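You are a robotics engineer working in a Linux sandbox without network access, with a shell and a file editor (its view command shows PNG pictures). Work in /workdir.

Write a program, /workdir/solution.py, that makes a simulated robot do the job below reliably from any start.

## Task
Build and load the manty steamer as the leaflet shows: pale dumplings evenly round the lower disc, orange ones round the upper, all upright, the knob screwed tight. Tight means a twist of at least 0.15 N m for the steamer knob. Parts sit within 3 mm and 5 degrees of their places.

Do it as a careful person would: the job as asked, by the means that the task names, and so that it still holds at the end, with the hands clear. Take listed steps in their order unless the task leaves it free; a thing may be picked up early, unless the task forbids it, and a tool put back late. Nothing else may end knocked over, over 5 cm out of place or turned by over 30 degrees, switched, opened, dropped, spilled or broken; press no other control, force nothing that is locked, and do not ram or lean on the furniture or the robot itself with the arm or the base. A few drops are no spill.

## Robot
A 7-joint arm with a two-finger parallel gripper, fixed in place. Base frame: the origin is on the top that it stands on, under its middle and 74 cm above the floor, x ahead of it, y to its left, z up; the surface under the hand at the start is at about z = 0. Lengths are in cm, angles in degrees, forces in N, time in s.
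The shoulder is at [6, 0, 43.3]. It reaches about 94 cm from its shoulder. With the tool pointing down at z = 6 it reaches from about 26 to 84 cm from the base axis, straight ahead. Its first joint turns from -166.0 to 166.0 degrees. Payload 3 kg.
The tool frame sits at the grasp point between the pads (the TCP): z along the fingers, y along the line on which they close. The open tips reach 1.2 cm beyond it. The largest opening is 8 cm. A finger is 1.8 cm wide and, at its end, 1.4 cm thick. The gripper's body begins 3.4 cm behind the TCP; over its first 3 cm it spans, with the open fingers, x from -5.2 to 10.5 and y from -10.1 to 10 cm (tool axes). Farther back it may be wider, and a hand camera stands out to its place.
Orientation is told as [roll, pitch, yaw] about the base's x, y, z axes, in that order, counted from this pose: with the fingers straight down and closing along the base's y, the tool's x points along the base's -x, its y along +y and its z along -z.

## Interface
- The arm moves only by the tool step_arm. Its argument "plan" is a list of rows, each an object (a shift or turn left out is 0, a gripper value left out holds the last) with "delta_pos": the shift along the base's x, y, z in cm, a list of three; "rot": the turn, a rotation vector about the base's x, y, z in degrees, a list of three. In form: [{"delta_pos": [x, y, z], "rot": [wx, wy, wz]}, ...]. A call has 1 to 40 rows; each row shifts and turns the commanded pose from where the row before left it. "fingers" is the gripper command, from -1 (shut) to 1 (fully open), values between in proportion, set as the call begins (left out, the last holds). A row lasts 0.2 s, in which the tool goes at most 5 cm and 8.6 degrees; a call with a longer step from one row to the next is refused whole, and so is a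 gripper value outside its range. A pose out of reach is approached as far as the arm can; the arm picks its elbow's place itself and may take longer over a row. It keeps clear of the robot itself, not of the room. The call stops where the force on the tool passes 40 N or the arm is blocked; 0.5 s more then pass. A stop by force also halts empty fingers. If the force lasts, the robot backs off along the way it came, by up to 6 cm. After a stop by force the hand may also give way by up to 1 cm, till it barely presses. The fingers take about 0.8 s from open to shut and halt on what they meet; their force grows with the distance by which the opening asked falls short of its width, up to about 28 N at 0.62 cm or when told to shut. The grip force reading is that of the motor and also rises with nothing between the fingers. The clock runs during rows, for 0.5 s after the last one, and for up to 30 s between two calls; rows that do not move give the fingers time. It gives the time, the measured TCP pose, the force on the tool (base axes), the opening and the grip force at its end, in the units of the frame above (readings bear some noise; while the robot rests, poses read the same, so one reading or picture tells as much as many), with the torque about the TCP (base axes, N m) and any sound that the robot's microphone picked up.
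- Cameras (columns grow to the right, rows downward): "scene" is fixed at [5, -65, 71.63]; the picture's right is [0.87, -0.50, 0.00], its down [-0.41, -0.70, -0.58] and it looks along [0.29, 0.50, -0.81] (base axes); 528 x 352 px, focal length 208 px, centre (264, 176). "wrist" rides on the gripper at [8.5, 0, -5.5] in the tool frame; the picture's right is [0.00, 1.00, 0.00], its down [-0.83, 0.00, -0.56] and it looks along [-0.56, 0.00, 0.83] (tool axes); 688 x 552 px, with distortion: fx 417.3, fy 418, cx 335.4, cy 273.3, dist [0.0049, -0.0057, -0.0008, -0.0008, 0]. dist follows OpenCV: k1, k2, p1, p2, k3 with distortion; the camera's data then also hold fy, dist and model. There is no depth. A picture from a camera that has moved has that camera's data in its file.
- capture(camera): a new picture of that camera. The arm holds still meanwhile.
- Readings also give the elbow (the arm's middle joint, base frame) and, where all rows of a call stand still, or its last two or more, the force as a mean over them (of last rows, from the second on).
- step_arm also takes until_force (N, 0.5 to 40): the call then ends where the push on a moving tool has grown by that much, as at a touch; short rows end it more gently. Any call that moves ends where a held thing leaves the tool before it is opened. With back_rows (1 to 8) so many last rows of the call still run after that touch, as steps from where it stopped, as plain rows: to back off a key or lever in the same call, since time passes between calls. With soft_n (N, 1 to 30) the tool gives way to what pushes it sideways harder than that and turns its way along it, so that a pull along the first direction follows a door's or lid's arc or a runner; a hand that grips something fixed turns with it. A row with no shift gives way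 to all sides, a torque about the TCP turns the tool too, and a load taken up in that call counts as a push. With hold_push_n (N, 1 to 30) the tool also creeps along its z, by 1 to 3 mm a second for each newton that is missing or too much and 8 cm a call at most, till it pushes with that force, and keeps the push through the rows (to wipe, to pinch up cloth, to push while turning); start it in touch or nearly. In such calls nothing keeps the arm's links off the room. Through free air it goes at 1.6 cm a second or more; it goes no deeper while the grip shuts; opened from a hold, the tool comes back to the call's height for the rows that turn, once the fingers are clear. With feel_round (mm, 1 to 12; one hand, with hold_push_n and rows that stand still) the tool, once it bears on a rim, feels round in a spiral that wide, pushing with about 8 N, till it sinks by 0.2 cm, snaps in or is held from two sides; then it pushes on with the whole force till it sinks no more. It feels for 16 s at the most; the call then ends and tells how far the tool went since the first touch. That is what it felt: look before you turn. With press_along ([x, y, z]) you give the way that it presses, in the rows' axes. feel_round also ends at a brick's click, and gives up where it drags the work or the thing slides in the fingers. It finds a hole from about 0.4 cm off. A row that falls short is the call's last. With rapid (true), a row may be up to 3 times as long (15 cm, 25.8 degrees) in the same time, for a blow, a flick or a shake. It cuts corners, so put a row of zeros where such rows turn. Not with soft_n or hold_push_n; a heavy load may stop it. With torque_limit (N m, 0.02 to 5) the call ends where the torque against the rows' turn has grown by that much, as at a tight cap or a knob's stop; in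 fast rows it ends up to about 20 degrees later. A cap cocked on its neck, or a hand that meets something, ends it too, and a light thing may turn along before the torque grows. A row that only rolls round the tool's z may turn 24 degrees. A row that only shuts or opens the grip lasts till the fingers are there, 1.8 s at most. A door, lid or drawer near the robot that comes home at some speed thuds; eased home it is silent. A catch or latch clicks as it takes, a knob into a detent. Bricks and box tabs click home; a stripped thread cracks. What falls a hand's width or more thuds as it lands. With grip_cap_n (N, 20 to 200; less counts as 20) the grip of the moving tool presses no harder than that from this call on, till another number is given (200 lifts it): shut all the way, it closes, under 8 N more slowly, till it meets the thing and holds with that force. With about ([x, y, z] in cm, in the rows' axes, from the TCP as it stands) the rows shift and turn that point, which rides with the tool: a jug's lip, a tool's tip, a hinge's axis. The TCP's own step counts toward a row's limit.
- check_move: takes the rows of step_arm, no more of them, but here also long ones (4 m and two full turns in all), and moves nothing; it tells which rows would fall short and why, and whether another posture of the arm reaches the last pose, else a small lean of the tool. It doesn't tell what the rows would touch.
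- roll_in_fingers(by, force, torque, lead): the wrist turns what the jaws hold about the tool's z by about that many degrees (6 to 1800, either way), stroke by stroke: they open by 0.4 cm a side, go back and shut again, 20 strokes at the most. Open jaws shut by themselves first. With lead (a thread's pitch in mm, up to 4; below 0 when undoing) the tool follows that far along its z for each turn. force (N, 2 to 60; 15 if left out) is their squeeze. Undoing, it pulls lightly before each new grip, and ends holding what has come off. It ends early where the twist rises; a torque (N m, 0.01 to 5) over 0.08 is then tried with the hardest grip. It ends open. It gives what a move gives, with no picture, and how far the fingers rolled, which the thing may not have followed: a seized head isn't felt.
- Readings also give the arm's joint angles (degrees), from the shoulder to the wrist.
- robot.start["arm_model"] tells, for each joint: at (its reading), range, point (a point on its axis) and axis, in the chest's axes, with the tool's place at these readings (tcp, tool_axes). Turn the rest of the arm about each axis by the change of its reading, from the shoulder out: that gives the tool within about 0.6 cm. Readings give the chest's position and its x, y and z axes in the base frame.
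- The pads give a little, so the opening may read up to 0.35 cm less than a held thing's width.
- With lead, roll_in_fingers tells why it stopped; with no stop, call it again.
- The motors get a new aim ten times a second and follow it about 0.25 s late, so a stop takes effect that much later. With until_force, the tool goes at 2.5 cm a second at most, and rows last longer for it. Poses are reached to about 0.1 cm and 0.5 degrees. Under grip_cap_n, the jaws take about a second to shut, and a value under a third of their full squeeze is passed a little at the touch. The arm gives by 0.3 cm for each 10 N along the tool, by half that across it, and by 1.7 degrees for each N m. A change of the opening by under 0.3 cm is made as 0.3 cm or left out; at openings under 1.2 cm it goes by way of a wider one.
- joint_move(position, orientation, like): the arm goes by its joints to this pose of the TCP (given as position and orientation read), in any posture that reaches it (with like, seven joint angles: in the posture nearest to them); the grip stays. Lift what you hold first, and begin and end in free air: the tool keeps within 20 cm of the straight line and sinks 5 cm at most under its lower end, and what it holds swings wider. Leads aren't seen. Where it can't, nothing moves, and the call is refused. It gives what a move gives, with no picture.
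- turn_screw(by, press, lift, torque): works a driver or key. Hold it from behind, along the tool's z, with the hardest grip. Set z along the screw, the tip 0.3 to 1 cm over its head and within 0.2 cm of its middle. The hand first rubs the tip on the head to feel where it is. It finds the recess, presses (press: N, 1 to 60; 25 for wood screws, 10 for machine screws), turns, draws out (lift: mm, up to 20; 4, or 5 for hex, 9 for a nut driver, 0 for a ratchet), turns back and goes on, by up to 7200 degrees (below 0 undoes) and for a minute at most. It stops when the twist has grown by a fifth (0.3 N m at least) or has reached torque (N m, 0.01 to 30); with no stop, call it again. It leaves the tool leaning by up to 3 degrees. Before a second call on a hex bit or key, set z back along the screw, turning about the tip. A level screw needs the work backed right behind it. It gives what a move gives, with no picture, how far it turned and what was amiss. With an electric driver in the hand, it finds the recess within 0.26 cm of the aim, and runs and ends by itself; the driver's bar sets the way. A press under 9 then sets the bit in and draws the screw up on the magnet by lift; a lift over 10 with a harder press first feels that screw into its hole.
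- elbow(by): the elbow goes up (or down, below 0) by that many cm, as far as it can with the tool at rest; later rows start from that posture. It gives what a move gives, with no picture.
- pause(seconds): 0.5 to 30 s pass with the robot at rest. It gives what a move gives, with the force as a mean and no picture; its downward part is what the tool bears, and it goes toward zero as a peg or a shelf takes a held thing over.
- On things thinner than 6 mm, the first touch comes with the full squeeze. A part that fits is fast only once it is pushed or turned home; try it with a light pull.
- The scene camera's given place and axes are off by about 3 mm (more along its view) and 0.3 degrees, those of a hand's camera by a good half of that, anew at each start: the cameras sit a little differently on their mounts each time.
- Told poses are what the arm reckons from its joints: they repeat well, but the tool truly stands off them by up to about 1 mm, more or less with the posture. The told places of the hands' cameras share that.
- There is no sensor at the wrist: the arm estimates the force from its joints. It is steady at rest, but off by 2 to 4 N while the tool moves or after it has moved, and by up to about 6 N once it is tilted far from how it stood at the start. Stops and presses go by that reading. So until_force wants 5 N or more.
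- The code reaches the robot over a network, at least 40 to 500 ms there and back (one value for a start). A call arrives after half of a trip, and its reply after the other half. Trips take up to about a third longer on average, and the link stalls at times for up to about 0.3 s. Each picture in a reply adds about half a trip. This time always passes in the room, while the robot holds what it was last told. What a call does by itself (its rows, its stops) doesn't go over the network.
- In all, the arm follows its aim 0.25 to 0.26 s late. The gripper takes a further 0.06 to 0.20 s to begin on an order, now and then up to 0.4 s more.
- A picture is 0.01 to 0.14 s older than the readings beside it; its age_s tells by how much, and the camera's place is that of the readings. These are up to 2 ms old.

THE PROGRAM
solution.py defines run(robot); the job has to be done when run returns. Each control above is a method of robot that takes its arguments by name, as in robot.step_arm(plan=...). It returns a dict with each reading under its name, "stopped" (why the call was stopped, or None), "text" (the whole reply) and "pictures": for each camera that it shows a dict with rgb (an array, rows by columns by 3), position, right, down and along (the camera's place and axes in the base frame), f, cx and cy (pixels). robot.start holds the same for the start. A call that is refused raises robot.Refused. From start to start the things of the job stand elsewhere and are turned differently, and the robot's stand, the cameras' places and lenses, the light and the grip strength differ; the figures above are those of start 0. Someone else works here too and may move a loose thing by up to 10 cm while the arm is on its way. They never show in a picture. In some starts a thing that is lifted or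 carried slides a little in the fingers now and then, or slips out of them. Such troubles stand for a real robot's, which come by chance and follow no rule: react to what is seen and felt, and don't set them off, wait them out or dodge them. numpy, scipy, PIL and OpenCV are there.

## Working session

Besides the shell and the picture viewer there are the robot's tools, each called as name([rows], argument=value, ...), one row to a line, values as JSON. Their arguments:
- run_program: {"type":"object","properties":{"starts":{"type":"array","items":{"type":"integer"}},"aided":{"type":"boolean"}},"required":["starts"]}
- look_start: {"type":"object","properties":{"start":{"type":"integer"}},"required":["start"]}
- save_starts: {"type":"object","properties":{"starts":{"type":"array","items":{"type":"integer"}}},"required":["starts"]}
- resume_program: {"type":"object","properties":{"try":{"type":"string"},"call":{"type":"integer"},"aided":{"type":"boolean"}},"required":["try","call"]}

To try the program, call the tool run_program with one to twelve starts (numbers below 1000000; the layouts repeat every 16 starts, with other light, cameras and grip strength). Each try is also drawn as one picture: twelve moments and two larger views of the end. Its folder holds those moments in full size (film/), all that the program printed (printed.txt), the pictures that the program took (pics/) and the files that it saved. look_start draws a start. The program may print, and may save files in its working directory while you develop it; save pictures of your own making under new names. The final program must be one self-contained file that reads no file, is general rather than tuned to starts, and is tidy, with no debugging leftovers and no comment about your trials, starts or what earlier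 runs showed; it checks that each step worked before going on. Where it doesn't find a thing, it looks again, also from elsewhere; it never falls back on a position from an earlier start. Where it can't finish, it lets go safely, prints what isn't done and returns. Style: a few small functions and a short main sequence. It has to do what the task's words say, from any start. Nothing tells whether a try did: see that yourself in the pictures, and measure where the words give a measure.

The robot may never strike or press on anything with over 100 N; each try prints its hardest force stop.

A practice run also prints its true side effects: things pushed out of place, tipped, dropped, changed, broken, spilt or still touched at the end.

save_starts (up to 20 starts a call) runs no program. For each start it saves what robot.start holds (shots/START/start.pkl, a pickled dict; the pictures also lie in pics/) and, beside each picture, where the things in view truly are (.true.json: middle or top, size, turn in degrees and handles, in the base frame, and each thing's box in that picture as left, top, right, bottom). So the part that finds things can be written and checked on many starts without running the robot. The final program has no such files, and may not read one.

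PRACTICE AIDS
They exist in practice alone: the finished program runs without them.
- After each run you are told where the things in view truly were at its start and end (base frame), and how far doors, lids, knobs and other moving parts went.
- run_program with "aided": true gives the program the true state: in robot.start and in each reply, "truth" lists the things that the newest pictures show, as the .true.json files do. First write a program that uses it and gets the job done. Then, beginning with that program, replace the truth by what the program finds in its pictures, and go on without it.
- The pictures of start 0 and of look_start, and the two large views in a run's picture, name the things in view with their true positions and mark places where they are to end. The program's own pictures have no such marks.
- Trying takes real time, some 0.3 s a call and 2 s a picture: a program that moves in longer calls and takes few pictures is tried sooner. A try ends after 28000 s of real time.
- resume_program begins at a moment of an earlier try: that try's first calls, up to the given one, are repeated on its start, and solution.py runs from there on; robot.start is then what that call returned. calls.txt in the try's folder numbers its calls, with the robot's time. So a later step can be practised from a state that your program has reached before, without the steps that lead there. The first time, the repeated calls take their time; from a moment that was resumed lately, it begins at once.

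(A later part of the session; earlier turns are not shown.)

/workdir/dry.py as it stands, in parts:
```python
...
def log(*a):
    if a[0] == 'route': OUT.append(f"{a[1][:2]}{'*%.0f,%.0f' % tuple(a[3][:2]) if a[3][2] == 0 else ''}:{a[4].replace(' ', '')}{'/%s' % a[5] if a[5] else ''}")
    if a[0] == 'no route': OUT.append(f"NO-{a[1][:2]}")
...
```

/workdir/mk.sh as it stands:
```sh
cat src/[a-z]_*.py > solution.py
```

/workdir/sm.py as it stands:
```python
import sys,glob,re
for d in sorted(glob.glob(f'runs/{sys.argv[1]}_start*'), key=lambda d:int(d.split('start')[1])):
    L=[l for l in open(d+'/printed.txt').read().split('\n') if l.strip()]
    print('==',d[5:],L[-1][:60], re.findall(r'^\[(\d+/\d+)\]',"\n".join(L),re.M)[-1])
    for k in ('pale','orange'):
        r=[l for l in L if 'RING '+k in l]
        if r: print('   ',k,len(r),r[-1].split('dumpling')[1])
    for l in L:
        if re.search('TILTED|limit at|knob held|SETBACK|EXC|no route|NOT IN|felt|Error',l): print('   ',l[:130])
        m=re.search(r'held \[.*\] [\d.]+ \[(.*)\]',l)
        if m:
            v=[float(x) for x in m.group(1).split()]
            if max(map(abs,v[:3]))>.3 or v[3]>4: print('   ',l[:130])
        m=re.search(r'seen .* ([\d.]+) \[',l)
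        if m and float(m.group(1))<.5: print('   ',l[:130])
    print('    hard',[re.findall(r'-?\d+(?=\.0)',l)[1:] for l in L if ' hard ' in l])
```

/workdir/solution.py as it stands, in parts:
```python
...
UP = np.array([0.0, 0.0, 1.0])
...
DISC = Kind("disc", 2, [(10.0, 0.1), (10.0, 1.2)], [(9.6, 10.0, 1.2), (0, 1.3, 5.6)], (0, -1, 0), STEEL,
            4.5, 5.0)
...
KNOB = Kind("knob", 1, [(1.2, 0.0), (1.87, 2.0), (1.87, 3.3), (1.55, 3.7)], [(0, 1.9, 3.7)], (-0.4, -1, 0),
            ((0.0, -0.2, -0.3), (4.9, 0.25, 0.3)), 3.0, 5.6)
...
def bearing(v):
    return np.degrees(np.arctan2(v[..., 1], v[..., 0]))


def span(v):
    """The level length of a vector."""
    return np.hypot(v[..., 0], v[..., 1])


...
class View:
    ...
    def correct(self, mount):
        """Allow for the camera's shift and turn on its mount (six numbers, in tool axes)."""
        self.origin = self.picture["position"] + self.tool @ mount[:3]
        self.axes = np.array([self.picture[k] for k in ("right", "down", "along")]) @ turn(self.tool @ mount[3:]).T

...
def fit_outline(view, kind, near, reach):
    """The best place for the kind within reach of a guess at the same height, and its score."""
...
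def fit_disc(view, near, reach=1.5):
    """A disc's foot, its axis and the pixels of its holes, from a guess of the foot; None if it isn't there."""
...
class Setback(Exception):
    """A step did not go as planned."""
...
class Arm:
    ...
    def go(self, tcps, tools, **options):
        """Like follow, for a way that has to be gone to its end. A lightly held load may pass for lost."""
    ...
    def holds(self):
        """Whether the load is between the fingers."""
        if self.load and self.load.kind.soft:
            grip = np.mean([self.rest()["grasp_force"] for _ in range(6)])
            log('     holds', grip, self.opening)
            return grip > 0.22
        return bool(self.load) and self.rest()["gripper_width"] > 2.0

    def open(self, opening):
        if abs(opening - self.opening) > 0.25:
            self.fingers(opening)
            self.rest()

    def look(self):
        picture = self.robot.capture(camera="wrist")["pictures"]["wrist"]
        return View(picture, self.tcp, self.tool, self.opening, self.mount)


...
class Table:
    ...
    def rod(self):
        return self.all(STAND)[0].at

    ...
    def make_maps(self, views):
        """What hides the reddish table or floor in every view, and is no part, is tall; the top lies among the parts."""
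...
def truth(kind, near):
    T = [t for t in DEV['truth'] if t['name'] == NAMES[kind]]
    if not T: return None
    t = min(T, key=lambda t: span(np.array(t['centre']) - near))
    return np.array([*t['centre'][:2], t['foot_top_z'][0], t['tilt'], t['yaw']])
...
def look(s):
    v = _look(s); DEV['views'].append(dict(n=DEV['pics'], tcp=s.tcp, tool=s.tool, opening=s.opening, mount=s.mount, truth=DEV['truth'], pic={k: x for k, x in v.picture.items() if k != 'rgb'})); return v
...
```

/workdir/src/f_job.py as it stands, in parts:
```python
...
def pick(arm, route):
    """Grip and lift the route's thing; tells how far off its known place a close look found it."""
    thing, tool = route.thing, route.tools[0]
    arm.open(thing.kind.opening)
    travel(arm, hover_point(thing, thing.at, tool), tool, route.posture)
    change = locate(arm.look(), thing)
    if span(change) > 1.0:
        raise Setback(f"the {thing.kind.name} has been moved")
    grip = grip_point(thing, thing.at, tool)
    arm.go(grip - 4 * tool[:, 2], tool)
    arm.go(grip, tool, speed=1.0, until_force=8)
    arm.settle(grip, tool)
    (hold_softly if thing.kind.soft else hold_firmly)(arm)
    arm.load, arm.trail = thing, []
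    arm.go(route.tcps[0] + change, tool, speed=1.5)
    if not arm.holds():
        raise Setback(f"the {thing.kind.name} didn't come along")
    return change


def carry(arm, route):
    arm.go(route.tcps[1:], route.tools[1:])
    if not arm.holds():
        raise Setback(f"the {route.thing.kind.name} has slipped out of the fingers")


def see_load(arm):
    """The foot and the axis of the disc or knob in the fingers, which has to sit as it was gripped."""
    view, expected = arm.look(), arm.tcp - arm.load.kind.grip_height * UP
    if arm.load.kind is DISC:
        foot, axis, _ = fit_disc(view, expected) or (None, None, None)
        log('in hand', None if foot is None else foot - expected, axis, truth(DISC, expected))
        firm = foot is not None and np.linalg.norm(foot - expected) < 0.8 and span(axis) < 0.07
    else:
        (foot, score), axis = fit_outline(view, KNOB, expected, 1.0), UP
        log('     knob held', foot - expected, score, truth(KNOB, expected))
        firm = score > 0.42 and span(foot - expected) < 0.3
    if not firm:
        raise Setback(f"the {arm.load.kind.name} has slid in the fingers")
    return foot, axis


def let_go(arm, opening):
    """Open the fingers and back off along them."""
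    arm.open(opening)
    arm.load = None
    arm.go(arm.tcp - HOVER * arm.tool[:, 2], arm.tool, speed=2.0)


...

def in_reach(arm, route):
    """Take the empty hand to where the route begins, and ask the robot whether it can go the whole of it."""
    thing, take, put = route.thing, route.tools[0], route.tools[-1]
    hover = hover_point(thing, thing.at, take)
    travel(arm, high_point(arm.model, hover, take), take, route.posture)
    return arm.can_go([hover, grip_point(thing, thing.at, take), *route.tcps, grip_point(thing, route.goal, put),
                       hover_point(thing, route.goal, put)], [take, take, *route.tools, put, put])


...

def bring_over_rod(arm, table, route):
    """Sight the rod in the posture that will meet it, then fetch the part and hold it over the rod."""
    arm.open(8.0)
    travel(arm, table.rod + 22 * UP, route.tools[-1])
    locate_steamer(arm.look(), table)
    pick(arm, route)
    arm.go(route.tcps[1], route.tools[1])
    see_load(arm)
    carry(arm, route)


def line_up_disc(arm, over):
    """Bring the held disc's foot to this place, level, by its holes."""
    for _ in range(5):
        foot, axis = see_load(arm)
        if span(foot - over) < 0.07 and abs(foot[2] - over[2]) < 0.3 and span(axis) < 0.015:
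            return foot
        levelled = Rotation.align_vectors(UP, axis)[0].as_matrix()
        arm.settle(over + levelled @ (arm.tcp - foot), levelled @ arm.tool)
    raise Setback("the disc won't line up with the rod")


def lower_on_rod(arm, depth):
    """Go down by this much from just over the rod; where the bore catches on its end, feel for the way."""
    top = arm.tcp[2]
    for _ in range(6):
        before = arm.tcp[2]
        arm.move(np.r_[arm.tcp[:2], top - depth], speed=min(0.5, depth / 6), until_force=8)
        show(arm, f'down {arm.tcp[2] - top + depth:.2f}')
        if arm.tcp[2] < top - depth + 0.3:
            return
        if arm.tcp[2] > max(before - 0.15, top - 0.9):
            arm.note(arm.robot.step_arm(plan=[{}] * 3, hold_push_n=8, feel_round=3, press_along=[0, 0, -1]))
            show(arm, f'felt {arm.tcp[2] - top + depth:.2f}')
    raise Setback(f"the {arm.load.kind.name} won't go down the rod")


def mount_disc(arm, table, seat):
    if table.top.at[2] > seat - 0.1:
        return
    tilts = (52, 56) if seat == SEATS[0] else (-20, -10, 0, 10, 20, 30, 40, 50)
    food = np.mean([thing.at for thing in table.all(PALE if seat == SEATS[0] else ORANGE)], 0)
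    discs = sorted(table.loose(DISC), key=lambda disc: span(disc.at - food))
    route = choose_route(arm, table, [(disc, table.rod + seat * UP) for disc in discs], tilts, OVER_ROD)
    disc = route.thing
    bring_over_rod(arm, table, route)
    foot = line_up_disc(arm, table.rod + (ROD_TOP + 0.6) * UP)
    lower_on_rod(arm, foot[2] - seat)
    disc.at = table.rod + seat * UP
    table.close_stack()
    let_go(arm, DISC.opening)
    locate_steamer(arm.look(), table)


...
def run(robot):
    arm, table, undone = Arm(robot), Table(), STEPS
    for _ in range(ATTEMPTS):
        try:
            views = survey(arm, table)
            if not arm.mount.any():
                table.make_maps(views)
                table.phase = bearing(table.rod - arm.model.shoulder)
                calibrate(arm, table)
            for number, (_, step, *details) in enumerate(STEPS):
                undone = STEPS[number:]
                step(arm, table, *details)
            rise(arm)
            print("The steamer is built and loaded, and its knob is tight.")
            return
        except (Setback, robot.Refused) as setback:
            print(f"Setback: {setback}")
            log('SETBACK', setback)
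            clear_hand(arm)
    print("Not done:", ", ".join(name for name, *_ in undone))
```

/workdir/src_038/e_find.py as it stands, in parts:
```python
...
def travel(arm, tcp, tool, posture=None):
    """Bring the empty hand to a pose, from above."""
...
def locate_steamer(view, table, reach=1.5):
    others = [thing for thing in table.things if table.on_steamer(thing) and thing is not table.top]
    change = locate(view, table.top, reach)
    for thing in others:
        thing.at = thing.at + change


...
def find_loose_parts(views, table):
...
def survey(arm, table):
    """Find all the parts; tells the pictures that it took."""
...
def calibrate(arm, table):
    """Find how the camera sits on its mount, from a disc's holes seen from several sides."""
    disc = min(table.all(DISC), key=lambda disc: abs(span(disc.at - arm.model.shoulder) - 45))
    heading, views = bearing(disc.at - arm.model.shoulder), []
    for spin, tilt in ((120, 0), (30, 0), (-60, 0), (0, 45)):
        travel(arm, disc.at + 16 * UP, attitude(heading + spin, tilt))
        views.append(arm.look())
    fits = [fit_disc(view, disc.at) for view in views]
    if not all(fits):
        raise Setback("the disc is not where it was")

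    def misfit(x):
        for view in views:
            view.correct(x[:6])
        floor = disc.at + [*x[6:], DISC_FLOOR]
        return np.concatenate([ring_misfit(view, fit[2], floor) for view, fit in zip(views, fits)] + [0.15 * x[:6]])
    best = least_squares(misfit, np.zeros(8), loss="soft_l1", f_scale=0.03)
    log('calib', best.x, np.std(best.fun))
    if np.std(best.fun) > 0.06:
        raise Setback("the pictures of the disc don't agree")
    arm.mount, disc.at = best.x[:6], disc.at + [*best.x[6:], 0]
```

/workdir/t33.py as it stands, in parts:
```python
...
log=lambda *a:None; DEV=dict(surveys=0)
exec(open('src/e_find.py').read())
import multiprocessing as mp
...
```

```bash
cd /workdir && python - <<'EOF'
p='src/f_job.py'; s=open(p).read()
a=s.index("def carry(arm, route):"); b=s.index("def let_go(")
s=s[:a]+'''def carry(arm, route):
    arm.go(route.tcps[2:], route.tools[2:], speed=2.0)
    if not arm.holds():
        raise Setback(f"the {route.thing.kind.name} has slipped out of the fingers")


'''+s[b:]
s=s.replace('''        raise Setback(f"the {thing.kind.name} didn't come along")
    return change
''','''        raise Setback(f"the {thing.kind.name} didn't come along")
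    arm.go(route.tcps[1], route.tools[1])
    return change
''')
a=s.index("def bring_over_rod("); b=s.index("def line_up_disc(")
s=s[:a]+'''def sight_rod(arm, table, route):
    """Look at the steamer in the posture that will bring a part to its rod."""
    arm.open(8.0)
    travel(arm, table.rod + 22 * UP, route.tools[-1])
    locate_steamer(arm.look(), table)


def see_held_disc(arm):
    """The foot and the axis of the disc in the fingers, which has to sit as it was gripped."""
    expected = arm.tcp - DISC.grip_height * UP
    foot, axis, _ = fit_disc(arm.look(), expected) or (None, None, None)
    log('in hand', None if foot is None else foot - expected, axis, truth(DISC, expected))
    if foot is None or np.linalg.norm(foot - expected) > 0.8 or span(axis) > 0.07:
        raise Setback("the disc has slid in the fingers")
    return foot, axis


'''+s[b:]
s=s.replace("foot, axis = see_load(arm)","foot, axis = see_held_disc(arm)")
s=s.replace('''    disc = route.thing
    bring_over_rod(arm, table, route)
''','''    sight_rod(arm, table, route)
    pick(arm, route)
    see_held_disc(arm)
    carry(arm, route)
''').replace("    disc.at = table.rod + seat * UP","    route.thing.at = table.rod + seat * UP")
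s=s.replace('''    bring_over_rod(arm, table, route)
    see_load(arm)
''','''    sight_rod(arm, table, route)
    pick(arm, route)
    carry(arm, route)
    expected = arm.tcp - KNOB.grip_height * UP
    foot, score = fit_outline(arm.look(), KNOB, expected, 1.0)
    log('     knob held', foot - expected, score, truth(KNOB, expected))
    if score < 0.36 or span(foot - expected) > 0.3:
        raise Setback("the knob has slid in the fingers")
''')
s=s.replace('''            views = survey(arm, table)
            if not arm.mount.any():
                table.make_maps(views)
                table.phase = bearing(table.rod - arm.model.shoulder)
                calibrate(arm, table)
''','''            take_stock(arm, table)
''')
s=s.replace("except (Setback, robot.Refused) as setback:","except (Setback, robot.Refused) as setback:")
open(p,'w').write(s)
p='src/e_find.py'; s=open(p).read()
s=s.rstrip('\n')+'''


def take_stock(arm, table):
    """Find the parts; the first time, also calibrate the camera and map the table."""
    views = survey(arm, table)
    if table.room is None:
        calibrate(arm, table)
        for view in views:
            view.correct(arm.mount)
        if find_loose_parts(views, table):
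            views = survey(arm, table)
        table.make_maps(views)
        table.phase = bearing(table.rod - arm.model.shoulder)


'''
s=s.replace("    arm.mount, disc.at = best.x[:6], disc.at + [*best.x[6:], 0]\n","    arm.mount = best.x[:6]\n")
open(p,'w').write(s)
p='dry.py'; s=open(p).read()
s=s.replace("see_load","see_held_disc")
open(p,'w').write(s)
p='sm.py'; s=open(p).read()
s=s.replace("""        if re.search('TILTED|limit at|knob held|SETBACK|EXC|no route|NOT IN|felt|Error',l): print('   ',l[:130])
        m=re.search(r'held \\[.*\\] [\\d.]+ \\[(.*)\\]',l)
        if m:""","""        if re.search('TILTED|limit at|SETBACK|EXC|no route|NOT IN|felt|Error|heard',l): print('   ',l[:150])
        m=re.search(r'knob held \\[.*\\] ([\\d.]+) ',l)
        if m and float(m.group(1))<.55: print('   ',l[:130])
        m=re.search(r'  held \\[.*\\] [\\d.]+ \\[(.*)\\]',l)
        if m:""").replace("float(m.group(1))<.5: print","float(m.group(1))<.46: print")
open(p,'w').write(s)
EOF
sh mk.sh; python -c "import ast;ast.parse(open('solution.py').read())"; python dry.py 0 | cut -c1-200; sed -n '/^def mount_disc/,/^def ring_err/p' src/f_job.py
```

```text
def mount_disc(arm, table, seat):
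    if table.top.at[2] > seat - 0.1:
        return
    tilts = (52, 56) if seat == SEATS[0] else (-20, -10, 0, 10, 20, 30, 40, 50)
    food = np.mean([thing.at for thing in table.all(PALE if seat == SEATS[0] else ORANGE)], 0)
    discs = sorted(table.loose(DISC), key=lambda disc: span(disc.at - food))
    route = choose_route(arm, table, [(disc, table.rod + seat * UP) for disc in discs], tilts, OVER_ROD)
    sight_rod(arm, table, route)
    pick(arm, route)
    see_held_disc(arm)
    carry(arm, route)
    foot = line_up_disc(arm, table.rod + (ROD_TOP + 0.6) * UP)
    lower_on_rod(arm, foot[2] - seat)
    route.thing.at = table.rod + seat * UP
    table.close_stack()
    let_go(arm, DISC.opening)
    locate_steamer(arm.look(), table)


def ring_errands(arm, table, kind):Traceback (most recent call last):
  File "/workdir/dry.py", line 34, in <module>
    for _, step, *details in STEPS[:-1]: step(arm, T, *details)
                                         ~~~~^^^^^^^^^^^^^^^^^^
  File "<string>", line 1076, in mount_knob
  File "<string>", line 203, in fit_outline
  File "<string>", line 177, in edge_score
  File "<string>", line 172, in outline
AttributeError: 'NoneType' object has no attribute 'project'
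```

```bash
cd /workdir && python - <<'EOF'
p='src/f_job.py'; s=open(p).read()
s=s.replace("        if arm.tcp[2] < top - depth + 0.3:\n","        if arm.tcp[2] < top - depth + 0.3 or not arm.holds():\n")
open(p,'w').write(s)
p='dry.py'; s=open(p).read()
s=s.replace("def in_reach","def fit_outline(v, k, at, r): return at, 1\ndef in_reach")
open(p,'w').write(s)
EOF
sh mk.sh; python dry.py 0 | cut -c1-200
```

```text
0 14 di:t56h-67>-112l22c11 pa:t-10h82>15l8c6 pa:t-10h-150>-60l8c13 pa:t-10h-150>-135l8c18 pa:t-20h142>90l8c10 pa:t37h-52>-22l8c20 di:t50h-142>-105l22c8 or:t10h-15>-22l12c4 or:t10h-75>-98l12c7 or:t0h-1
```

run_program(starts=[11,12,18,25,29,32,33,34,35,39,42,45], aided=true)

```text
start 11: the program ran to its end; ended at 1602 s after 775 calls; force stops 0; side effects: none; picture: runs/043_start11/film.png
truly, at the start (base frame, cm): steamer stand middle [54.7, -17.1, 7.4], turned -34.0 degrees; steamer disc middle [37.5, 1.6, 2.8], turned -68.0 degrees; meat dumpling middle [18.4, -18.7, 3.1], turned -57.0 degrees; meat dumpling middle [22.9, -26.0, 3.1], turned -7.0 degrees; meat dumpling middle [27.9, -33.1, 3.1], turned 43.0 degrees; meat dumpling middle [26.7, -18.4, 3.1], turned 93.0 degrees; meat dumpling middle [31.3, -25.8, 3.1], turned 143.0 degrees; steamer disc middle [78.7, -27.2, 2.8], turned -36.0 degrees; pumpkin dumpling middle [57.7, -40.3, 2.8], turned -51.0 degrees; pumpkin dumpling middle [62.9, -47.2, 2.8], turned -1.0 degrees; pumpkin dumpling middle [68.6, -53.8, 2.8], turned 49.0 degrees; pumpkin dumpling middle [66.0, -39.3, 2.8], turned 99.0 degrees; pumpkin dumpling middle [71.3, -46.1, 2.8], turned 149.0 degrees; steamer knob middle [41.8, -36.8, 1.9], turned -78.0 degrees; steamer leaflet middle [78.6,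 5.1, 13.3], turned -45.0 degrees; meat dumpling board middle [25.9, -24.0, 0.6], turned -57.0 degrees
truly, at the end (base frame, cm): steamer disc middle [54.8, -17.2, 5.0], turned -115.0 degrees; meat dumpling middle [52.8, -23.0, 4.4], turned -39.0 degrees; steamer disc middle [54.7, -17.2, 10.6], turned -19.0 degrees; pumpkin dumpling middle [59.7, -20.9, 9.7], turned -61.0 degrees; pumpkin dumpling middle [52.8, -23.1, 9.7], turned 49.0 degrees; pumpkin dumpling middle [48.5, -17.2, 9.7], turned 92.0 degrees; pumpkin dumpling middle [59.7, -13.6, 9.7], turned -159.0 degrees; pumpkin dumpling middle [52.9, -11.4, 9.7], turned 139.0 degrees; steamer knob middle [54.7, -17.2, 15.2], turned -119.0 degrees; steamer leaflet middle [78.6, 5.1, 13.3], turned -45.0 degrees; meat dumpling board middle [25.9, -24.0, 0.6], turned -57.0 degrees; pumpkin dumpling board middle [65.7, -44.9, 0.6], turned -51.0 degrees

start 12: the program ran to its end; ended at 2462 s after 1605 calls; force stops 0; side effects: none; picture: runs/043_start12/film.png
truly, at the start (base frame, cm): steamer stand middle [55.4, -17.5, 7.4], turned -39.0 degrees; steamer disc middle [41.1, 3.4, 2.8], turned -50.0 degrees; meat dumpling middle [22.2, -14.7, 3.1], turned -70.0 degrees; meat dumpling middle [24.9, -22.9, 3.1], turned -20.0 degrees; meat dumpling middle [28.1, -31.0, 3.1], turned 30.0 degrees; meat dumpling middle [30.4, -16.4, 3.1], turned 80.0 degrees; meat dumpling middle [33.2, -24.6, 3.1], turned 130.0 degrees; steamer disc middle [76.6, -31.8, 2.8], turned -44.0 degrees; pumpkin dumpling middle [52.7, -47.8, 2.8], turned -34.0 degrees; pumpkin dumpling middle [59.7, -52.8, 2.8], turned 16.0 degrees; pumpkin dumpling middle [67.1, -57.4, 2.8], turned 66.0 degrees; pumpkin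 dumpling middle [60.2, -44.3, 2.8], turned 116.0 degrees; pumpkin dumpling middle [67.4, -49.3, 2.8], turned 166.0 degrees; steamer knob middle [50.5, -34.3, 1.9], turned -29.0 degrees; meat dumpling board middle [28.3, -21.7, 0.6], turned -70.0 degrees
truly, at the end (base frame, cm): steamer disc middle [55.4, -17.6, 5.0], turned -80.0 degrees; meat dumpling middle [55.3, -23.7, 4.4], turned 27.0 degrees; steamer disc middle [55.4, -17.6, 10.6], turned -12.0 degrees; pumpkin dumpling middle [61.3, -19.7, 9.7], turned -48.0 degrees; pumpkin dumpling middle [59.2, -12.7, 9.7], turned 54.0 degrees; pumpkin dumpling middle [52.0, -12.6, 9.7], turned 67.0 degrees; pumpkin dumpling middle [55.2, -23.8, 9.7], turned 93.0 degrees; pumpkin dumpling middle [49.6, -19.3, 9.7], turned -142.0 degrees; steamer knob middle [49.9, -33.6, 1.7], turned 2.0 degrees; meat dumpling board middle [28.3, -21.7, 0.6], turned -70.0 degrees

start 18: the program ran to its end; ended at 1632 s after 906 calls; force stops 0; side effects: none; picture: runs/043_start18/film.png
truly, at the start (base frame, cm): steamer stand middle [52.9, 26.9, 7.4], turned 31.0 degrees; steamer disc middle [24.0, 28.4, 2.8], turned 19.0 degrees; meat dumpling middle [18.1, -0.1, 3.1], turned -2.0 degrees; meat dumpling middle [26.7, -0.6, 3.1], turned 48.0 degrees; meat dumpling middle [35.4, -0.7, 3.1], turned 98.0 degrees; meat dumpling middle [22.7, 6.8, 3.1], turned 148.0 degrees; meat dumpling middle [31.4, 6.4, 3.1], turned -162.0 degrees; steamer disc middle [77.0, 37.2, 2.8], turned 2.0 degrees; pumpkin dumpling middle [73.8, 3.0, 2.8], turned 21.0 degrees; pumpkin dumpling middle [81.9, 5.9, 2.8], turned 71.0 degrees; pumpkin dumpling middle [89.9, 9.2, 2.8], turned 121.0 degrees; pumpkin dumpling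 middle [75.3, 11.2, 2.8], turned 171.0 degrees; pumpkin dumpling middle [83.5, 14.2, 2.8], turned -139.0 degrees; steamer knob middle [48.5, 7.3, 1.9], turned -30.0 degrees; meat dumpling board middle [26.9, 3.0, 0.6], turned -2.0 degrees
truly, at the end (base frame, cm): steamer disc middle [52.8, 26.9, 5.0], turned -32.0 degrees; meat dumpling middle [46.9, 28.9, 4.4], turned -61.0 degrees; steamer disc middle [52.8, 27.0, 10.6], turned 29.0 degrees; pumpkin dumpling middle [58.7, 28.9, 9.7], turned -6.0 degrees; pumpkin dumpling middle [56.4, 21.9, 9.7], turned 104.0 degrees; pumpkin dumpling middle [49.1, 21.9, 9.7], turned 176.0 degrees; pumpkin dumpling middle [52.8, 33.2, 9.7], turned -179.0 degrees; pumpkin dumpling middle [46.9, 28.9, 9.7], turned -121.0 degrees; steamer knob middle [52.7, 26.9, 15.2], turned -55.0 degrees; steamer leaflet middle [52.0, 59.2, 13.3], turned 0.0 degrees

start 25: the program ran to its end; ended at 1650 s after 926 calls; force stops 0; side effects: none; picture: runs/043_start25/film.png
truly, at the start (base frame, cm): steamer stand middle [52.7, 25.6, 7.4], turned 15.0 degrees; steamer disc middle [26.8, 36.7, 2.8], turned 4.0 degrees; meat dumpling middle [18.5, 11.0, 3.1], turned 4.0 degrees; meat dumpling middle [27.1, 11.5, 3.1], turned 54.0 degrees; meat dumpling middle [35.7, 12.4, 3.1], turned 104.0 degrees; meat dumpling middle [22.2, 18.4, 3.1], turned 154.0 degrees; meat dumpling middle [30.9, 19.0, 3.1], turned -156.0 degrees; steamer disc middle [81.2, 36.9, 2.8], turned 7.0 degrees; pumpkin dumpling middle [70.3, 10.0, 2.8], turned -28.0 degrees; pumpkin dumpling middle [77.9, 5.8, 2.8], turned 22.0 degrees; pumpkin dumpling middle [85.7, 2.1, 2.8], turned 72.0 degrees; pumpkin dumpling middle [77.4, 14.3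, 2.8], turned 122.0 degrees; pumpkin dumpling middle [85.1, 10.2, 2.8], turned 172.0 degrees; steamer knob middle [60.6, 6.8, 1.9], turned -29.0 degrees; meat dumpling board middle [26.8, 15.1, 0.6], turned 4.0 degrees; steamer leaflet middle [52.0, 59.2, 13.3], turned 0.0 degrees
truly, at the end (base frame, cm): steamer disc middle [52.6, 25.5, 5.0], turned -43.0 degrees; meat dumpling middle [49.0, 20.6, 4.4], turned -4.0 degrees; meat dumpling middle [56.2, 20.6, 4.4], turned 61.0 degrees; steamer disc middle [52.7, 25.5, 10.6], turned 46.0 degrees; pumpkin dumpling middle [58.6, 27.4, 9.7], turned -15.0 degrees; pumpkin dumpling middle [56.2, 20.4, 9.7], turned 103.0 degrees; pumpkin dumpling middle [46.9, 27.4, 9.7], turned 39.0 degrees; pumpkin dumpling middle [52.7, 31.6, 9.7], turned 89.0 degrees; pumpkin dumpling middle [49.1, 20.6, 9.7], turned -116.0 degrees; steamer knob middle [52.6, 25.5, 15.2], turned -53.0 degrees; steamer leaflet middle [52.0, 59.2, 13.3], turned 0.0 degrees; meat dumpling board middle [26.8, 15.1, 0.6], turned 4.0 degrees; pumpkin dumpling board middle [79.5, 9.0, 0.6], turned -28.0 degrees

start 29: the program ran to its end; ended at 1855 s after 977 calls; force stops 0; side effects: none; picture: runs/043_start29/film.png
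truly, at the start (base frame, cm): steamer stand middle [56.5, -17.9, 7.4], turned -40.0 degrees; steamer disc middle [40.4, 2.0, 2.8], turned -67.0 degrees; meat dumpling middle [21.4, -15.1, 3.1], turned -75.0 degrees; meat dumpling middle [23.4, -23.4, 3.1], turned -25.0 degrees; meat dumpling middle [25.9, -31.8, 3.1], turned 25.0 degrees; meat dumpling middle [29.3, -17.4, 3.1], turned 75.0 degrees; meat dumpling middle [31.4, -25.8, 3.1], turned 125.0 degrees; steamer disc middle [82.7, -34.1, 2.8], turned -44.0 degrees; pumpkin dumpling middle [59.6, -44.2, 2.8], turned -66.0 degrees; pumpkin dumpling middle [62.9, -52.2, 2.8], turned -16.0 degrees; pumpkin dumpling middle [66.7, -60.0, 2.8], turned 34.0 degrees; pumpkin dumpling middle [67.8, -45.3, 2.8], turned 84.0 degrees; pumpkin dumpling middle [71.2, -53.3, 2.8], turned 134.0 degrees; steamer knob middle [53.2, -37.7, 1.9], turned -21.0 degrees; meat dumpling board middle [26.8, -22.5, 0.6], turned -75.0 degrees
truly, at the end (base frame, cm): steamer disc middle [56.4, -17.9, 5.0], turned -111.0 degrees; meat dumpling middle [54.6, -23.7, 4.4], turned -56.0 degrees; steamer disc middle [56.4, -17.9, 10.6], turned 0.0 degrees; pumpkin dumpling middle [61.3, -14.3, 9.7], turned -127.0 degrees; pumpkin dumpling middle [54.5, -12.2, 9.7], turned -17.0 degrees; pumpkin dumpling middle [61.5, -21.5, 9.7], turned -141.0 degrees; pumpkin dumpling middle [54.6, -23.8, 9.7], turned 142.0 degrees; pumpkin dumpling middle [50.3, -18.0, 9.7], turned 178.0 degrees; steamer knob middle [56.4, -17.9, 15.2], turned -60.0 degrees; steamer leaflet middle [86.0, -3.4, 13.3], turned -47.0 degrees; meat dumpling board middle [26.8, -22.5, 0.6], turned -75.0 degrees

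start 32: the program ran to its end; ended at 1671 s after 822 calls; force stops 0; side effects: none; picture: runs/043_start32/film.png
truly, at the start (base frame, cm): steamer stand middle [52.9, -18.7, 7.4], turned -27.0 degrees; steamer disc middle [38.3, 6.9, 2.8], turned -72.0 degrees; meat dumpling middle [17.0, -15.6, 3.1], turned -44.0 degrees; meat dumpling middle [23.1, -21.7, 3.1], turned 6.0 degrees; meat dumpling middle [29.6, -27.4, 3.1], turned 56.0 degrees; meat dumpling middle [25.0, -13.4, 3.1], turned 106.0 degrees; meat dumpling middle [31.2, -19.5, 3.1], turned 156.0 degrees; steamer disc middle [79.9, -31.0, 2.8], turned -45.0 degrees; pumpkin dumpling middle [56.1, -44.0, 2.8], turned -34.0 degrees; pumpkin dumpling middle [63.1, -49.0, 2.8], turned 16.0 degrees; pumpkin dumpling middle [70.5, -53.6, 2.8], turned 66.0 degrees; pumpkin dumpling middle [63.7, -40.5, 2.8], turned 116.0 degrees; pumpkin dumpling middle [70.8, -45.5, 2.8], turned 166.0 degrees; steamer knob middle [41.6, -31.3, 1.9], turned -28.0 degrees; steamer leaflet middle [81.9, -0.2, 13.3], turned -47.0 degrees; meat dumpling board middle [25.6, -19.1, 0.6], turned -44.0 degrees
truly, at the end (base frame, cm): steamer disc middle [52.8, -18.7, 5.0], turned -137.0 degrees; meat dumpling middle [50.4, -24.2, 4.4], turned 34.0 degrees; steamer disc middle [52.9, -18.7, 10.6], turned -27.0 degrees; pumpkin dumpling middle [57.6, -22.7, 9.7], turned -69.0 degrees; pumpkin dumpling middle [58.2, -15.5, 9.7], turned 65.0 degrees; pumpkin dumpling middle [51.6, -12.6, 9.7], turned 9.0 degrees; pumpkin dumpling middle [50.5, -24.2, 9.7], turned 74.0 degrees; pumpkin dumpling middle [46.8, -18.1, 9.7], turned -153.0 degrees; steamer knob middle [52.8, -18.7, 15.2], turned -63.0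 degrees; steamer leaflet middle [81.9, -0.2, 13.3], turned -47.0 degrees; meat dumpling board middle [25.6, -19.1, 0.6], turned -44.0 degrees; pumpkin dumpling board middle [65.2, -46.0, 0.6], turned -34.0 degrees

start 33: the program ran to its end; ended at 1459 s after 837 calls; force stops 0; side effects: none; picture: runs/043_start33/film.png
truly, at the start (base frame, cm): steamer stand middle [55.0, -16.1, 7.4], turned -41.0 degrees; steamer disc middle [39.9, 3.8, 2.8], turned -38.0 degrees; meat dumpling middle [17.4, -14.9, 3.1], turned -38.0 degrees; meat dumpling middle [24.1, -20.3, 3.1], turned 12.0 degrees; meat dumpling middle [31.2, -25.4, 3.1], turned 62.0 degrees; meat dumpling middle [25.2, -11.9, 3.1], turned 112.0 degrees; meat dumpling middle [32.0, -17.4, 3.1], turned 162.0 degrees; steamer disc middle [80.9, -32.0, 2.8], turned -44.0 degrees; pumpkin dumpling middle [57.4, -41.3, 2.8], turned -72.0 degrees; pumpkin dumpling middle [59.9, -49.6, 2.8], turned -22.0 degrees; pumpkin dumpling middle [62.9, -57.7, 2.8], turned 28.0 degrees; pumpkin dumpling middle [65.5, -43.2, 2.8], turned 78.0 degrees; pumpkin dumpling middle [68.1, -51.5, 2.8], turned 128.0 degrees; steamer knob middle [48.7, -31.7, 1.9], turned -42.0 degrees; meat dumpling board middle [26.3, -17.5, 0.6], turned -38.0 degrees; steamer leaflet middle [72.9, 7.9, 13.3], turned -49.0 degrees
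truly, at the end (base frame, cm): steamer disc middle [55.0, -15.9, 5.0], turned -87.0 degrees; meat dumpling middle [53.7, -21.9, 4.4], turned -23.0 degrees; meat dumpling middle [48.9, -16.5, 4.4], turned -26.0 degrees; steamer disc middle [55.0, -15.9, 10.6], turned -10.0 degrees; pumpkin dumpling middle [60.4, -19.1, 9.7], turned -62.0 degrees; pumpkin dumpling middle [59.7, -11.8, 9.7], turned -20.0 degrees; pumpkin dumpling middle [49.0, -16.5, 9.7], turned 40.0 degrees; pumpkin dumpling middle [53.7, -22.0, 9.7], turned 73.0 degrees; pumpkin dumpling middle [52.6, -10.2, 9.7], turned 145.0 degrees; steamer knob middle [55.0, -16.0, 15.2], turned -76.0 degrees; steamer leaflet middle [72.9, 7.9, 13.3], turned -49.0 degrees; meat dumpling board middle [26.3, -17.5, 0.6], turned -38.0 degrees

start 34: the program ran to its end; ended at 1618 s after 814 calls; force stops 0; side effects: none; picture: runs/043_start34/film.png
truly, at the start (base frame, cm): steamer stand middle [52.9, 26.9, 7.4], turned 31.0 degrees; steamer disc middle [24.0, 28.4, 2.8], turned 19.0 degrees; meat dumpling middle [18.1, -0.1, 3.1], turned -2.0 degrees; meat dumpling middle [26.7, -0.6, 3.1], turned 48.0 degrees; meat dumpling middle [35.4, -0.7, 3.1], turned 98.0 degrees; meat dumpling middle [22.7, 6.8, 3.1], turned 148.0 degrees; meat dumpling middle [31.4, 6.4, 3.1], turned -162.0 degrees; steamer disc middle [77.0, 37.2, 2.8], turned 2.0 degrees; pumpkin dumpling middle [73.8, 3.0, 2.8], turned 21.0 degrees; pumpkin dumpling middle [81.9, 5.9, 2.8], turned 71.0 degrees; pumpkin dumpling middle [89.9, 9.2, 2.8], turned 121.0 degrees; pumpkin dumpling middle [75.3, 11.2, 2.8], turned 171.0 degrees; pumpkin dumpling middle [83.5, 14.2, 2.8], turned -139.0 degrees; steamer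 knob middle [48.5, 7.3, 1.9], turned -30.0 degrees; meat dumpling board middle [26.9, 3.0, 0.6], turned -2.0 degrees; steamer leaflet middle [52.0, 59.2, 13.3], turned 0.0 degrees
truly, at the end (base frame, cm): steamer disc middle [52.8, 26.9, 5.0], turned -19.0 degrees; meat dumpling middle [46.7, 27.5, 4.4], turned -164.0 degrees; meat dumpling middle [57.4, 22.8, 4.4], turned 96.0 degrees; meat dumpling middle [50.4, 21.3, 4.4], turned 70.0 degrees; steamer disc middle [52.8, 26.9, 10.6], turned 40.0 degrees; pumpkin dumpling middle [58.2, 30.1, 9.7], turned 7.0 degrees; pumpkin dumpling middle [51.4, 33.1, 9.7], turned 109.0 degrees; pumpkin dumpling middle [50.3, 21.3, 9.7], turned -171.0 degrees; pumpkin dumpling middle [57.4, 22.9, 9.7], turned 150.0 degrees; pumpkin dumpling middle [46.7, 27.5, 9.7], turned -107.0 degrees; steamer knob middle [52.8, 26.9, 15.2], turned -37.0 degrees; steamer leaflet middle [52.0, 59.2, 13.3], turned 0.0 degrees

start 35: the program ran to its end; ended at 1423 s after 818 calls; force stops 0; side effects: none; picture: runs/043_start35/film.png
truly, at the start (base frame, cm): steamer stand middle [53.9, 24.1, 7.4], turned -28.0 degrees; steamer disc middle [22.9, 33.1, 2.8], turned -2.0 degrees; meat dumpling middle [18.6, 9.1, 3.1], turned -9.0 degrees; meat dumpling middle [27.0, 7.6, 3.1], turned 41.0 degrees; meat dumpling middle [35.7, 6.6, 3.1], turned 91.0 degrees; meat dumpling middle [23.9, 15.5, 3.1], turned 141.0 degrees; meat dumpling middle [32.5, 14.1, 3.1], turned -169.0 degrees; steamer disc middle [81.9, 35.5, 2.8], turned 14.0 degrees; pumpkin dumpling middle [71.1, 9.3, 2.8], turned -16.0 degrees; pumpkin dumpling middle [79.3, 6.8, 2.8], turned 34.0 degrees; pumpkin dumpling middle [87.7, 4.7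, 2.8], turned 84.0 degrees; pumpkin dumpling middle [77.1, 15.0, 2.8], turned 134.0 degrees; pumpkin dumpling middle [85.5, 12.5, 2.8], turned -176.0 degrees; steamer knob middle [58.1, 8.3, 1.9], turned -9.0 degrees; meat dumpling board middle [27.6, 11.2, 0.6], turned -9.0 degrees
truly, at the end (base frame, cm): steamer disc middle [53.9, 24.1, 5.0], turned -61.0 degrees; steamer disc middle [53.9, 24.1, 10.6], turned 48.0 degrees; pumpkin dumpling middle [60.0, 25.5, 9.7], turned -15.0 degrees; pumpkin dumpling middle [57.0, 18.9, 9.7], turned 96.0 degrees; pumpkin dumpling middle [50.0, 19.6, 9.7], turned 100.0 degrees; pumpkin dumpling middle [54.5, 30.4, 9.7], turned 112.0 degrees; pumpkin dumpling middle [48.2, 26.5, 9.7], turned -158.0 degrees; steamer knob middle [53.9, 24.1, 15.2], turned -31.0 degrees; steamer leaflet middle [44.7, 56.9, 13.3], turned 6.0 degrees; meat dumpling board middle [27.6, 11.2, 0.6], turned -9.0 degrees; pumpkin dumpling board middle [80.3, 10.3, 0.6], turned -16.0 degrees

start 39: the program ran to its end; ended at 1592 s after 899 calls; force stops 0; side effects: none; picture: runs/043_start39/film.png
truly, at the start (base frame, cm): steamer stand middle [41.2, -3.6, 7.4], turned -140.0 degrees; steamer disc middle [68.3, 2.5, 2.8], turned -134.0 degrees; meat dumpling middle [56.9, 27.6, 3.1], turned -148.0 degrees; meat dumpling middle [49.5, 23.2, 3.1], turned -98.0 degrees; meat dumpling middle [42.3, 18.4, 3.1], turned -48.0 degrees; meat dumpling middle [57.0, 19.3, 3.1], turned 2.0 degrees; meat dumpling middle [49.6, 14.8, 3.1], turned 52.0 degrees; steamer disc middle [34.2, -27.9, 2.8], turned -135.0 degrees; pumpkin dumpling middle [14.5, -14.8, 2.8], turned -133.0 degrees; pumpkin dumpling middle [8.6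, -21.0, 2.8], turned -83.0 degrees; pumpkin dumpling middle [2.9, -27.6, 2.8], turned -33.0 degrees; pumpkin dumpling middle [16.9, -22.7, 2.8], turned 17.0 degrees; pumpkin dumpling middle [10.9, -29.1, 2.8], turned 67.0 degrees; steamer knob middle [27.5, 9.1, 1.9], turned -148.0 degrees; steamer leaflet middle [65.2, -32.2, 13.3], turned -134.0 degrees
truly, at the end (base frame, cm): steamer disc middle [41.2, -3.7, 5.0], turned -157.0 degrees; meat dumpling middle [35.7, -6.4, 4.4], turned 149.0 degrees; meat dumpling middle [42.0, -9.9, 4.4], turned 169.0 degrees; steamer disc middle [41.2, -3.7, 10.6], turned -108.0 degrees; pumpkin dumpling middle [47.2, -4.7, 9.7], turned -84.0 degrees; pumpkin dumpling middle [42.1, -9.8, 9.7], turned -71.0 degrees; pumpkin dumpling middle [35.8, -6.4, 9.7], turned -110.0 degrees; pumpkin dumpling middle [44.0, 1.7, 9.7], turned 142.0 degrees; pumpkin dumpling middle [36.9, 0.7, 9.7], turned -100.0 degrees; steamer knob middle [41.1, -3.7, 15.2], turned -177.0 degrees; meat dumpling board middle [51.4, 20.2, 0.6], turned -148.0 degrees; steamer leaflet middle [65.2, -32.2, 13.3], turned -134.0 degrees

start 42: the program ran to its end; ended at 1995 s after 953 calls; force stops 0; side effects: none; picture: runs/043_start42/film.png
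truly, at the start (base frame, cm): steamer stand middle [36.2, 11.7, 7.4], turned -117.0 degrees; steamer disc middle [41.5, 39.9, 2.8], turned -82.0 degrees; meat dumpling middle [14.1, 50.3, 3.1], turned -88.0 degrees; meat dumpling middle [14.3, 41.6, 3.1], turned -38.0 degrees; meat dumpling middle [15.0, 33.0, 3.1], turned 12.0 degrees; meat dumpling middle [21.4, 46.3, 3.1], turned 62.0 degrees; meat dumpling middle [21.7, 37.6, 3.1], turned 112.0 degrees; steamer disc middle [46.5, -13.6, 2.8], turned -86.0 degrees; pumpkin dumpling middle [21.0, -8.7, 2.8], turned -102.0 degrees; pumpkin dumpling middle [19.1, -17.1, 2.8], turned -52.0 degrees; pumpkin dumpling middle [17.5, -25.6, 2.8], turned -2.0 degrees; pumpkin dumpling middle [27.1, -14.4, 2.8], turned 48.0 degrees; pumpkin dumpling middle [25.2, -22.9, 2.8], turned 98.0 degrees; steamer knob middle [17.7, 9.5, 1.9], turned -118.0 degrees; pumpkin dumpling board middle [22.6, -17.8, 0.6], turned -102.0 degrees; steamer leaflet middle [69.2, 13.0, 13.3], turned -90.0 degrees
truly, at the end (base frame, cm): steamer disc middle [36.3, 11.5, 5.0], turned -134.0 degrees; meat dumpling middle [37.6, 17.6, 4.4], turned 173.0 degrees; steamer disc middle [36.3, 11.6, 10.6], turned -72.0 degrees; pumpkin dumpling middle [42.4, 12.2, 9.7], turned -125.0 degrees; pumpkin dumpling middle [38.8, 6.0, 9.7], turned -38.0 degrees; pumpkin dumpling middle [31.8, 7.4, 9.7], turned -70.0 degrees; pumpkin dumpling middle [37.5, 17.5, 9.7], turned 117.0 degrees; pumpkin dumpling middle [30.8, 14.6, 9.7], turned 98.0 degrees; steamer knob middle [36.2, 11.6, 15.2], turned -42.0 degrees; steamer leaflet middle [69.2, 13.0, 13.3], turned -90.0 degrees

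start 45: the program ran to its end; ended at 1581 s after 786 calls; force stops 0; side effects: none; picture: runs/043_start45/film.png
truly, at the start (base frame, cm): steamer stand middle [56.5, -17.9, 7.4], turned -40.0 degrees; steamer disc middle [40.4, 2.0, 2.8], turned -67.0 degrees; meat dumpling middle [21.4, -15.1, 3.1], turned -75.0 degrees; meat dumpling middle [23.4, -23.4, 3.1], turned -25.0 degrees; meat dumpling middle [25.9, -31.8, 3.1], turned 25.0 degrees; meat dumpling middle [29.3, -17.4, 3.1], turned 75.0 degrees; meat dumpling middle [31.4, -25.8, 3.1], turned 125.0 degrees; steamer disc middle [82.7, -34.1, 2.8], turned -44.0 degrees; pumpkin dumpling middle [59.6, -44.2, 2.8], turned -66.0 degrees; pumpkin dumpling middle [62.9, -52.2, 2.8], turned -16.0 degrees; pumpkin dumpling middle [66.7, -60.0, 2.8], turned 34.0 degrees; pumpkin dumpling middle [67.8, -45.3, 2.8], turned 84.0 degrees; pumpkin dumpling middle [71.2, -53.3, 2.8], turned 134.0 degrees; steamer knob middle [53.2, -37.7, 1.9], turned -21.0 degrees; meat dumpling board middle [26.8, -22.5, 0.6], turned -75.0 degrees
truly, at the end (base frame, cm): steamer disc middle [56.3, -17.7, 5.0], turned -92.0 degrees; meat dumpling middle [50.4, -19.4, 4.4], turned -27.0 degrees; meat dumpling middle [60.1, -12.7, 4.4], turned 158.0 degrees; meat dumpling middle [52.8, -12.7, 4.4], turned -168.0 degrees; steamer disc middle [56.3, -17.7, 10.6], turned 16.0 degrees; pumpkin dumpling middle [62.2, -19.7, 9.7], turned -43.0 degrees; pumpkin dumpling middle [60.0, -12.7, 9.7], turned -69.0 degrees; pumpkin dumpling middle [50.4, -19.4, 9.7], turned 93.0 degrees; pumpkin dumpling middle [56.1, -23.7, 9.7], turned 98.0 degrees; pumpkin dumpling middle [52.8, -12.5, 9.7], turned 126.0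 degrees; steamer knob middle [56.3, -17.7, 15.2], turned -35.0 degrees; steamer leaflet middle [86.0, -3.4, 13.3], turned -47.0 degrees; meat dumpling board middle [26.8, -22.5, 0.6], turned -75.0 degrees
```

```bash
cd /workdir && python sm.py 043
```

```text
== 043_start11 The steamer is built and loaded, and its knob is tight. 771/70
    pale 6  [0.08 0.07 0.08 0.06 0.01] [0.04, 0.05, 0.11, 0.1, 0.06]
    orange 6  [0.05 0.07 0.14 0.12 0.01] [0.07, 0.05, 0.16, 0.06, 0.14]
    hard [['-7', '-104'], ['-19', '-119']]
== 043_start12 Not done: knob on the rod, knob tight 1604/521
    pale 6  [0.02 0.13 0.06 0.   0.06] [0.12, 0.15, 0.01, 0.07, 0.06]
    orange 7  [0.08 0.12 0.17 0.03 0.09] [0.03, 0.16, 0.16, 0.03, 0.06]
    [374/46]   seen orange dumpling 0.302 [ 54.  -47.    1.2] err [-0.6 -1.6  0. ] [  0. -33.]
    [374/46] SETBACK the orange dumpling is not where it was
    [674/77] SETBACK stopped in row 6: the held thing left the tool; the commanded pose is now the measured one
    [684/78] TILTED steamer knob [49.9, -33.6, 1.7] 71
    [757/114] SETBACK a knob is nowhere to be seen
    [834/151] SETBACK a knob is nowhere to be seen
    [911/188] SETBACK a knob is nowhere to be seen
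    [988/225] SETBACK a knob is nowhere to be seen
    [1065/262] SETBACK a knob is nowhere to be seen
    [1142/299] SETBACK a knob is nowhere to be seen
    [1219/336] SETBACK a knob is nowhere to be seen
    [1296/373] SETBACK a knob is nowhere to be seen
    [1373/410] SETBACK a knob is nowhere to be seen
    [1450/447] SETBACK a knob is nowhere to be seen
    [1527/484] SETBACK a knob is nowhere to be seen
    [1604/521] SETBACK a knob is nowhere to be seen
    hard []
== 043_start18 The steamer is built and loaded, and its knob is tight. 902/90
    pale 8  [0.03 0.05 0.03 0.07 0.1 ] [0.1, 0.07, 0.09, 0.08, 0.06]
    orange 6  [0.01 0.13 0.09 0.13 0.08] [0.04, 0.04, 0.08, 0.08, 0.03]
    [247/35] no route pale dumpling [22.57  6.83  1.2 ] [51.62 33.03  2.55]
    [247/35] no route pale dumpling [18.11 -0.11  1.2 ] [58.27 30.05  2.55]
    [296/38] no route pale dumpling [18.11 -0.11  1.2 ] [51.61 33.02  2.55]
    [416/46] SETBACK the disc has slid in the fingers
    hard [['41', '-40'], ['29', '-54']]
== 043_start25 The steamer is built and loaded, and its knob is tight. 922/77
    pale 6  [0.17 0.01 0.04 0.08 0.1 ] [0.26, 0.05, 0.12, 0.12, 0.11]
    orange 9  [0.21 0.18 0.05 0.07 0.14] [0.12, 0.07, 0.13, 0.06, 0.17]
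    [604/59]      held [-0.23 -0.46  0.  ] 0.469 [   0.06    0.09   -0.48    0.   -105.  ]
    hard [['54', '-45'], ['46', '-53']]
== 043_start29 The steamer is built and loaded, and its knob is tight. 973/92
    pale 7  [0.06 0.09 0.06 0.11 0.07] [0.08, 0.09, 0.07, 0.2, 0.05]
    orange 8  [0.12 0.09 0.08 0.1  0.12] [0.01, 0.1, 0.08, 0.07, 0.09]
    [183/28]   seen pale dumpling 0.438 [ 31.39 -25.92   1.2 ] err [-0.01 -0.12  0.  ] [  0. 125.]
    [291/34] SETBACK the fingers began to press
    hard [['14', '-43'], ['0', '-60']]
== 043_start32 The steamer is built and loaded, and its knob is tight. 818/83
    pale 7  [0.06 0.21 0.04 0.11 0.15] [0.13, 0.29, 0.13, 0.07, 0.19]
    orange 6  [0.18 0.03 0.11 0.1  0.11] [0.19, 0.08, 0.12, 0.11, 0.04]
    [87/24]   seen pale dumpling 0.204 [ 30.61 -26.37   1.2 ] err [ 2.21 -1.67  0.  ] [ 0. 59.]
    [87/24] SETBACK the pale dumpling is not where it was
    hard [['-14', '-47'], ['-27', '-63']]
== 043_start33 The steamer is built and loaded, and its knob is tight. 833/82
    pale 6  [0.13 0.01 0.11 0.16 0.12] [0.11, 0.0, 0.13, 0.23, 0.2]
    orange 6  [0.16 0.13 0.04 0.12 0.21] [0.03, 0.1, 0.01, 0.1, 0.14]
    [63/18] SETBACK stopped in row 5: the held thing left the tool; the commanded pose is now the measured one
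    hard [['1', '-62'], ['-10', '-76']]
== 043_start34 The steamer is built and loaded, and its knob is tight. 810/70
    pale 7  [0.09 0.05 0.04 0.03 0.13] [0.14, 0.05, 0.08, 0.04, 0.12]
    orange 6  [0.2  0.09 0.08 0.12 0.1 ] [0.05, 0.04, 0.17, 0.05, 0.13]
    [275/35] no route pale dumpling [18.17 -0.01  1.2 ] [58.23 30.06  2.55]
    hard [['40', '-37'], ['40', '-37']]
== 043_start35 The steamer is built and loaded, and its knob is tight. 814/83
    pale 6  [0.01 0.03 0.18 0.09 0.1 ] [0.06, 0.04, 0.12, 0.06, 0.07]
    orange 7  [0.04 0.13 0.04 0.14 0.22] [0.06, 0.11, 0.02, 0.08, 0.25]
    [426/49] SETBACK the fingers began to press
    hard [['59', '-18'], ['48', '-31']]
== 043_start39 The steamer is built and loaded, and its knob is tight. 895/87
    pale 7  [0.12 0.1  0.07 0.08 0.09] [0.16, 0.17, 0.12, 0.1, 0.12]
    orange 7  [0.14 0.08 0.06 0.18 0.07] [0.07, 0.19, 0.11, 0.21, 0.08]
    [243/33] SETBACK the fingers began to press
    [701/78] no route knob [27.48  8.82  0.  ] [41.18 -3.69 14.8 ]
    hard [['-105', '-167'], ['-108', '-177']]
== 043_start42 The steamer is built and loaded, and its knob is tight. 949/89
    pale 8  [0.09 0.05 0.2  0.04 0.04] [0.12, 0.13, 0.29, 0.08, 0.13]
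    orange 7  [0.19 0.18 0.05 0.03 0.1 ] [0.13, 0.1, 0.12, 0.11, 0.09]
    [155/27] no route pale dumpling [21.63 46.41  1.2 ] [32.92  6.42  2.55]
    [204/30] no route pale dumpling [21.63 46.41  1.2 ] [32.92  6.4   2.55]
    [321/37] SETBACK the fingers began to press
    [688/76] no route orange dumpling [21.11 -8.56  1.2 ] [42.09 13.85  8.15]
    hard [['-59', '-27'], ['-72', '-42']]
== 043_start45 The steamer is built and loaded, and its knob is tight. 782/71
    pale 6  [0.05 0.09 0.08 0.08 0.07] [0.11, 0.16, 0.1, 0.11, 0.05]
    orange 6  [0.14 0.04 0.13 0.13 0.13] [0.24, 0.11, 0.06, 0.09, 0.07]
    hard [['16', '-35'], ['16', '-35']]
```

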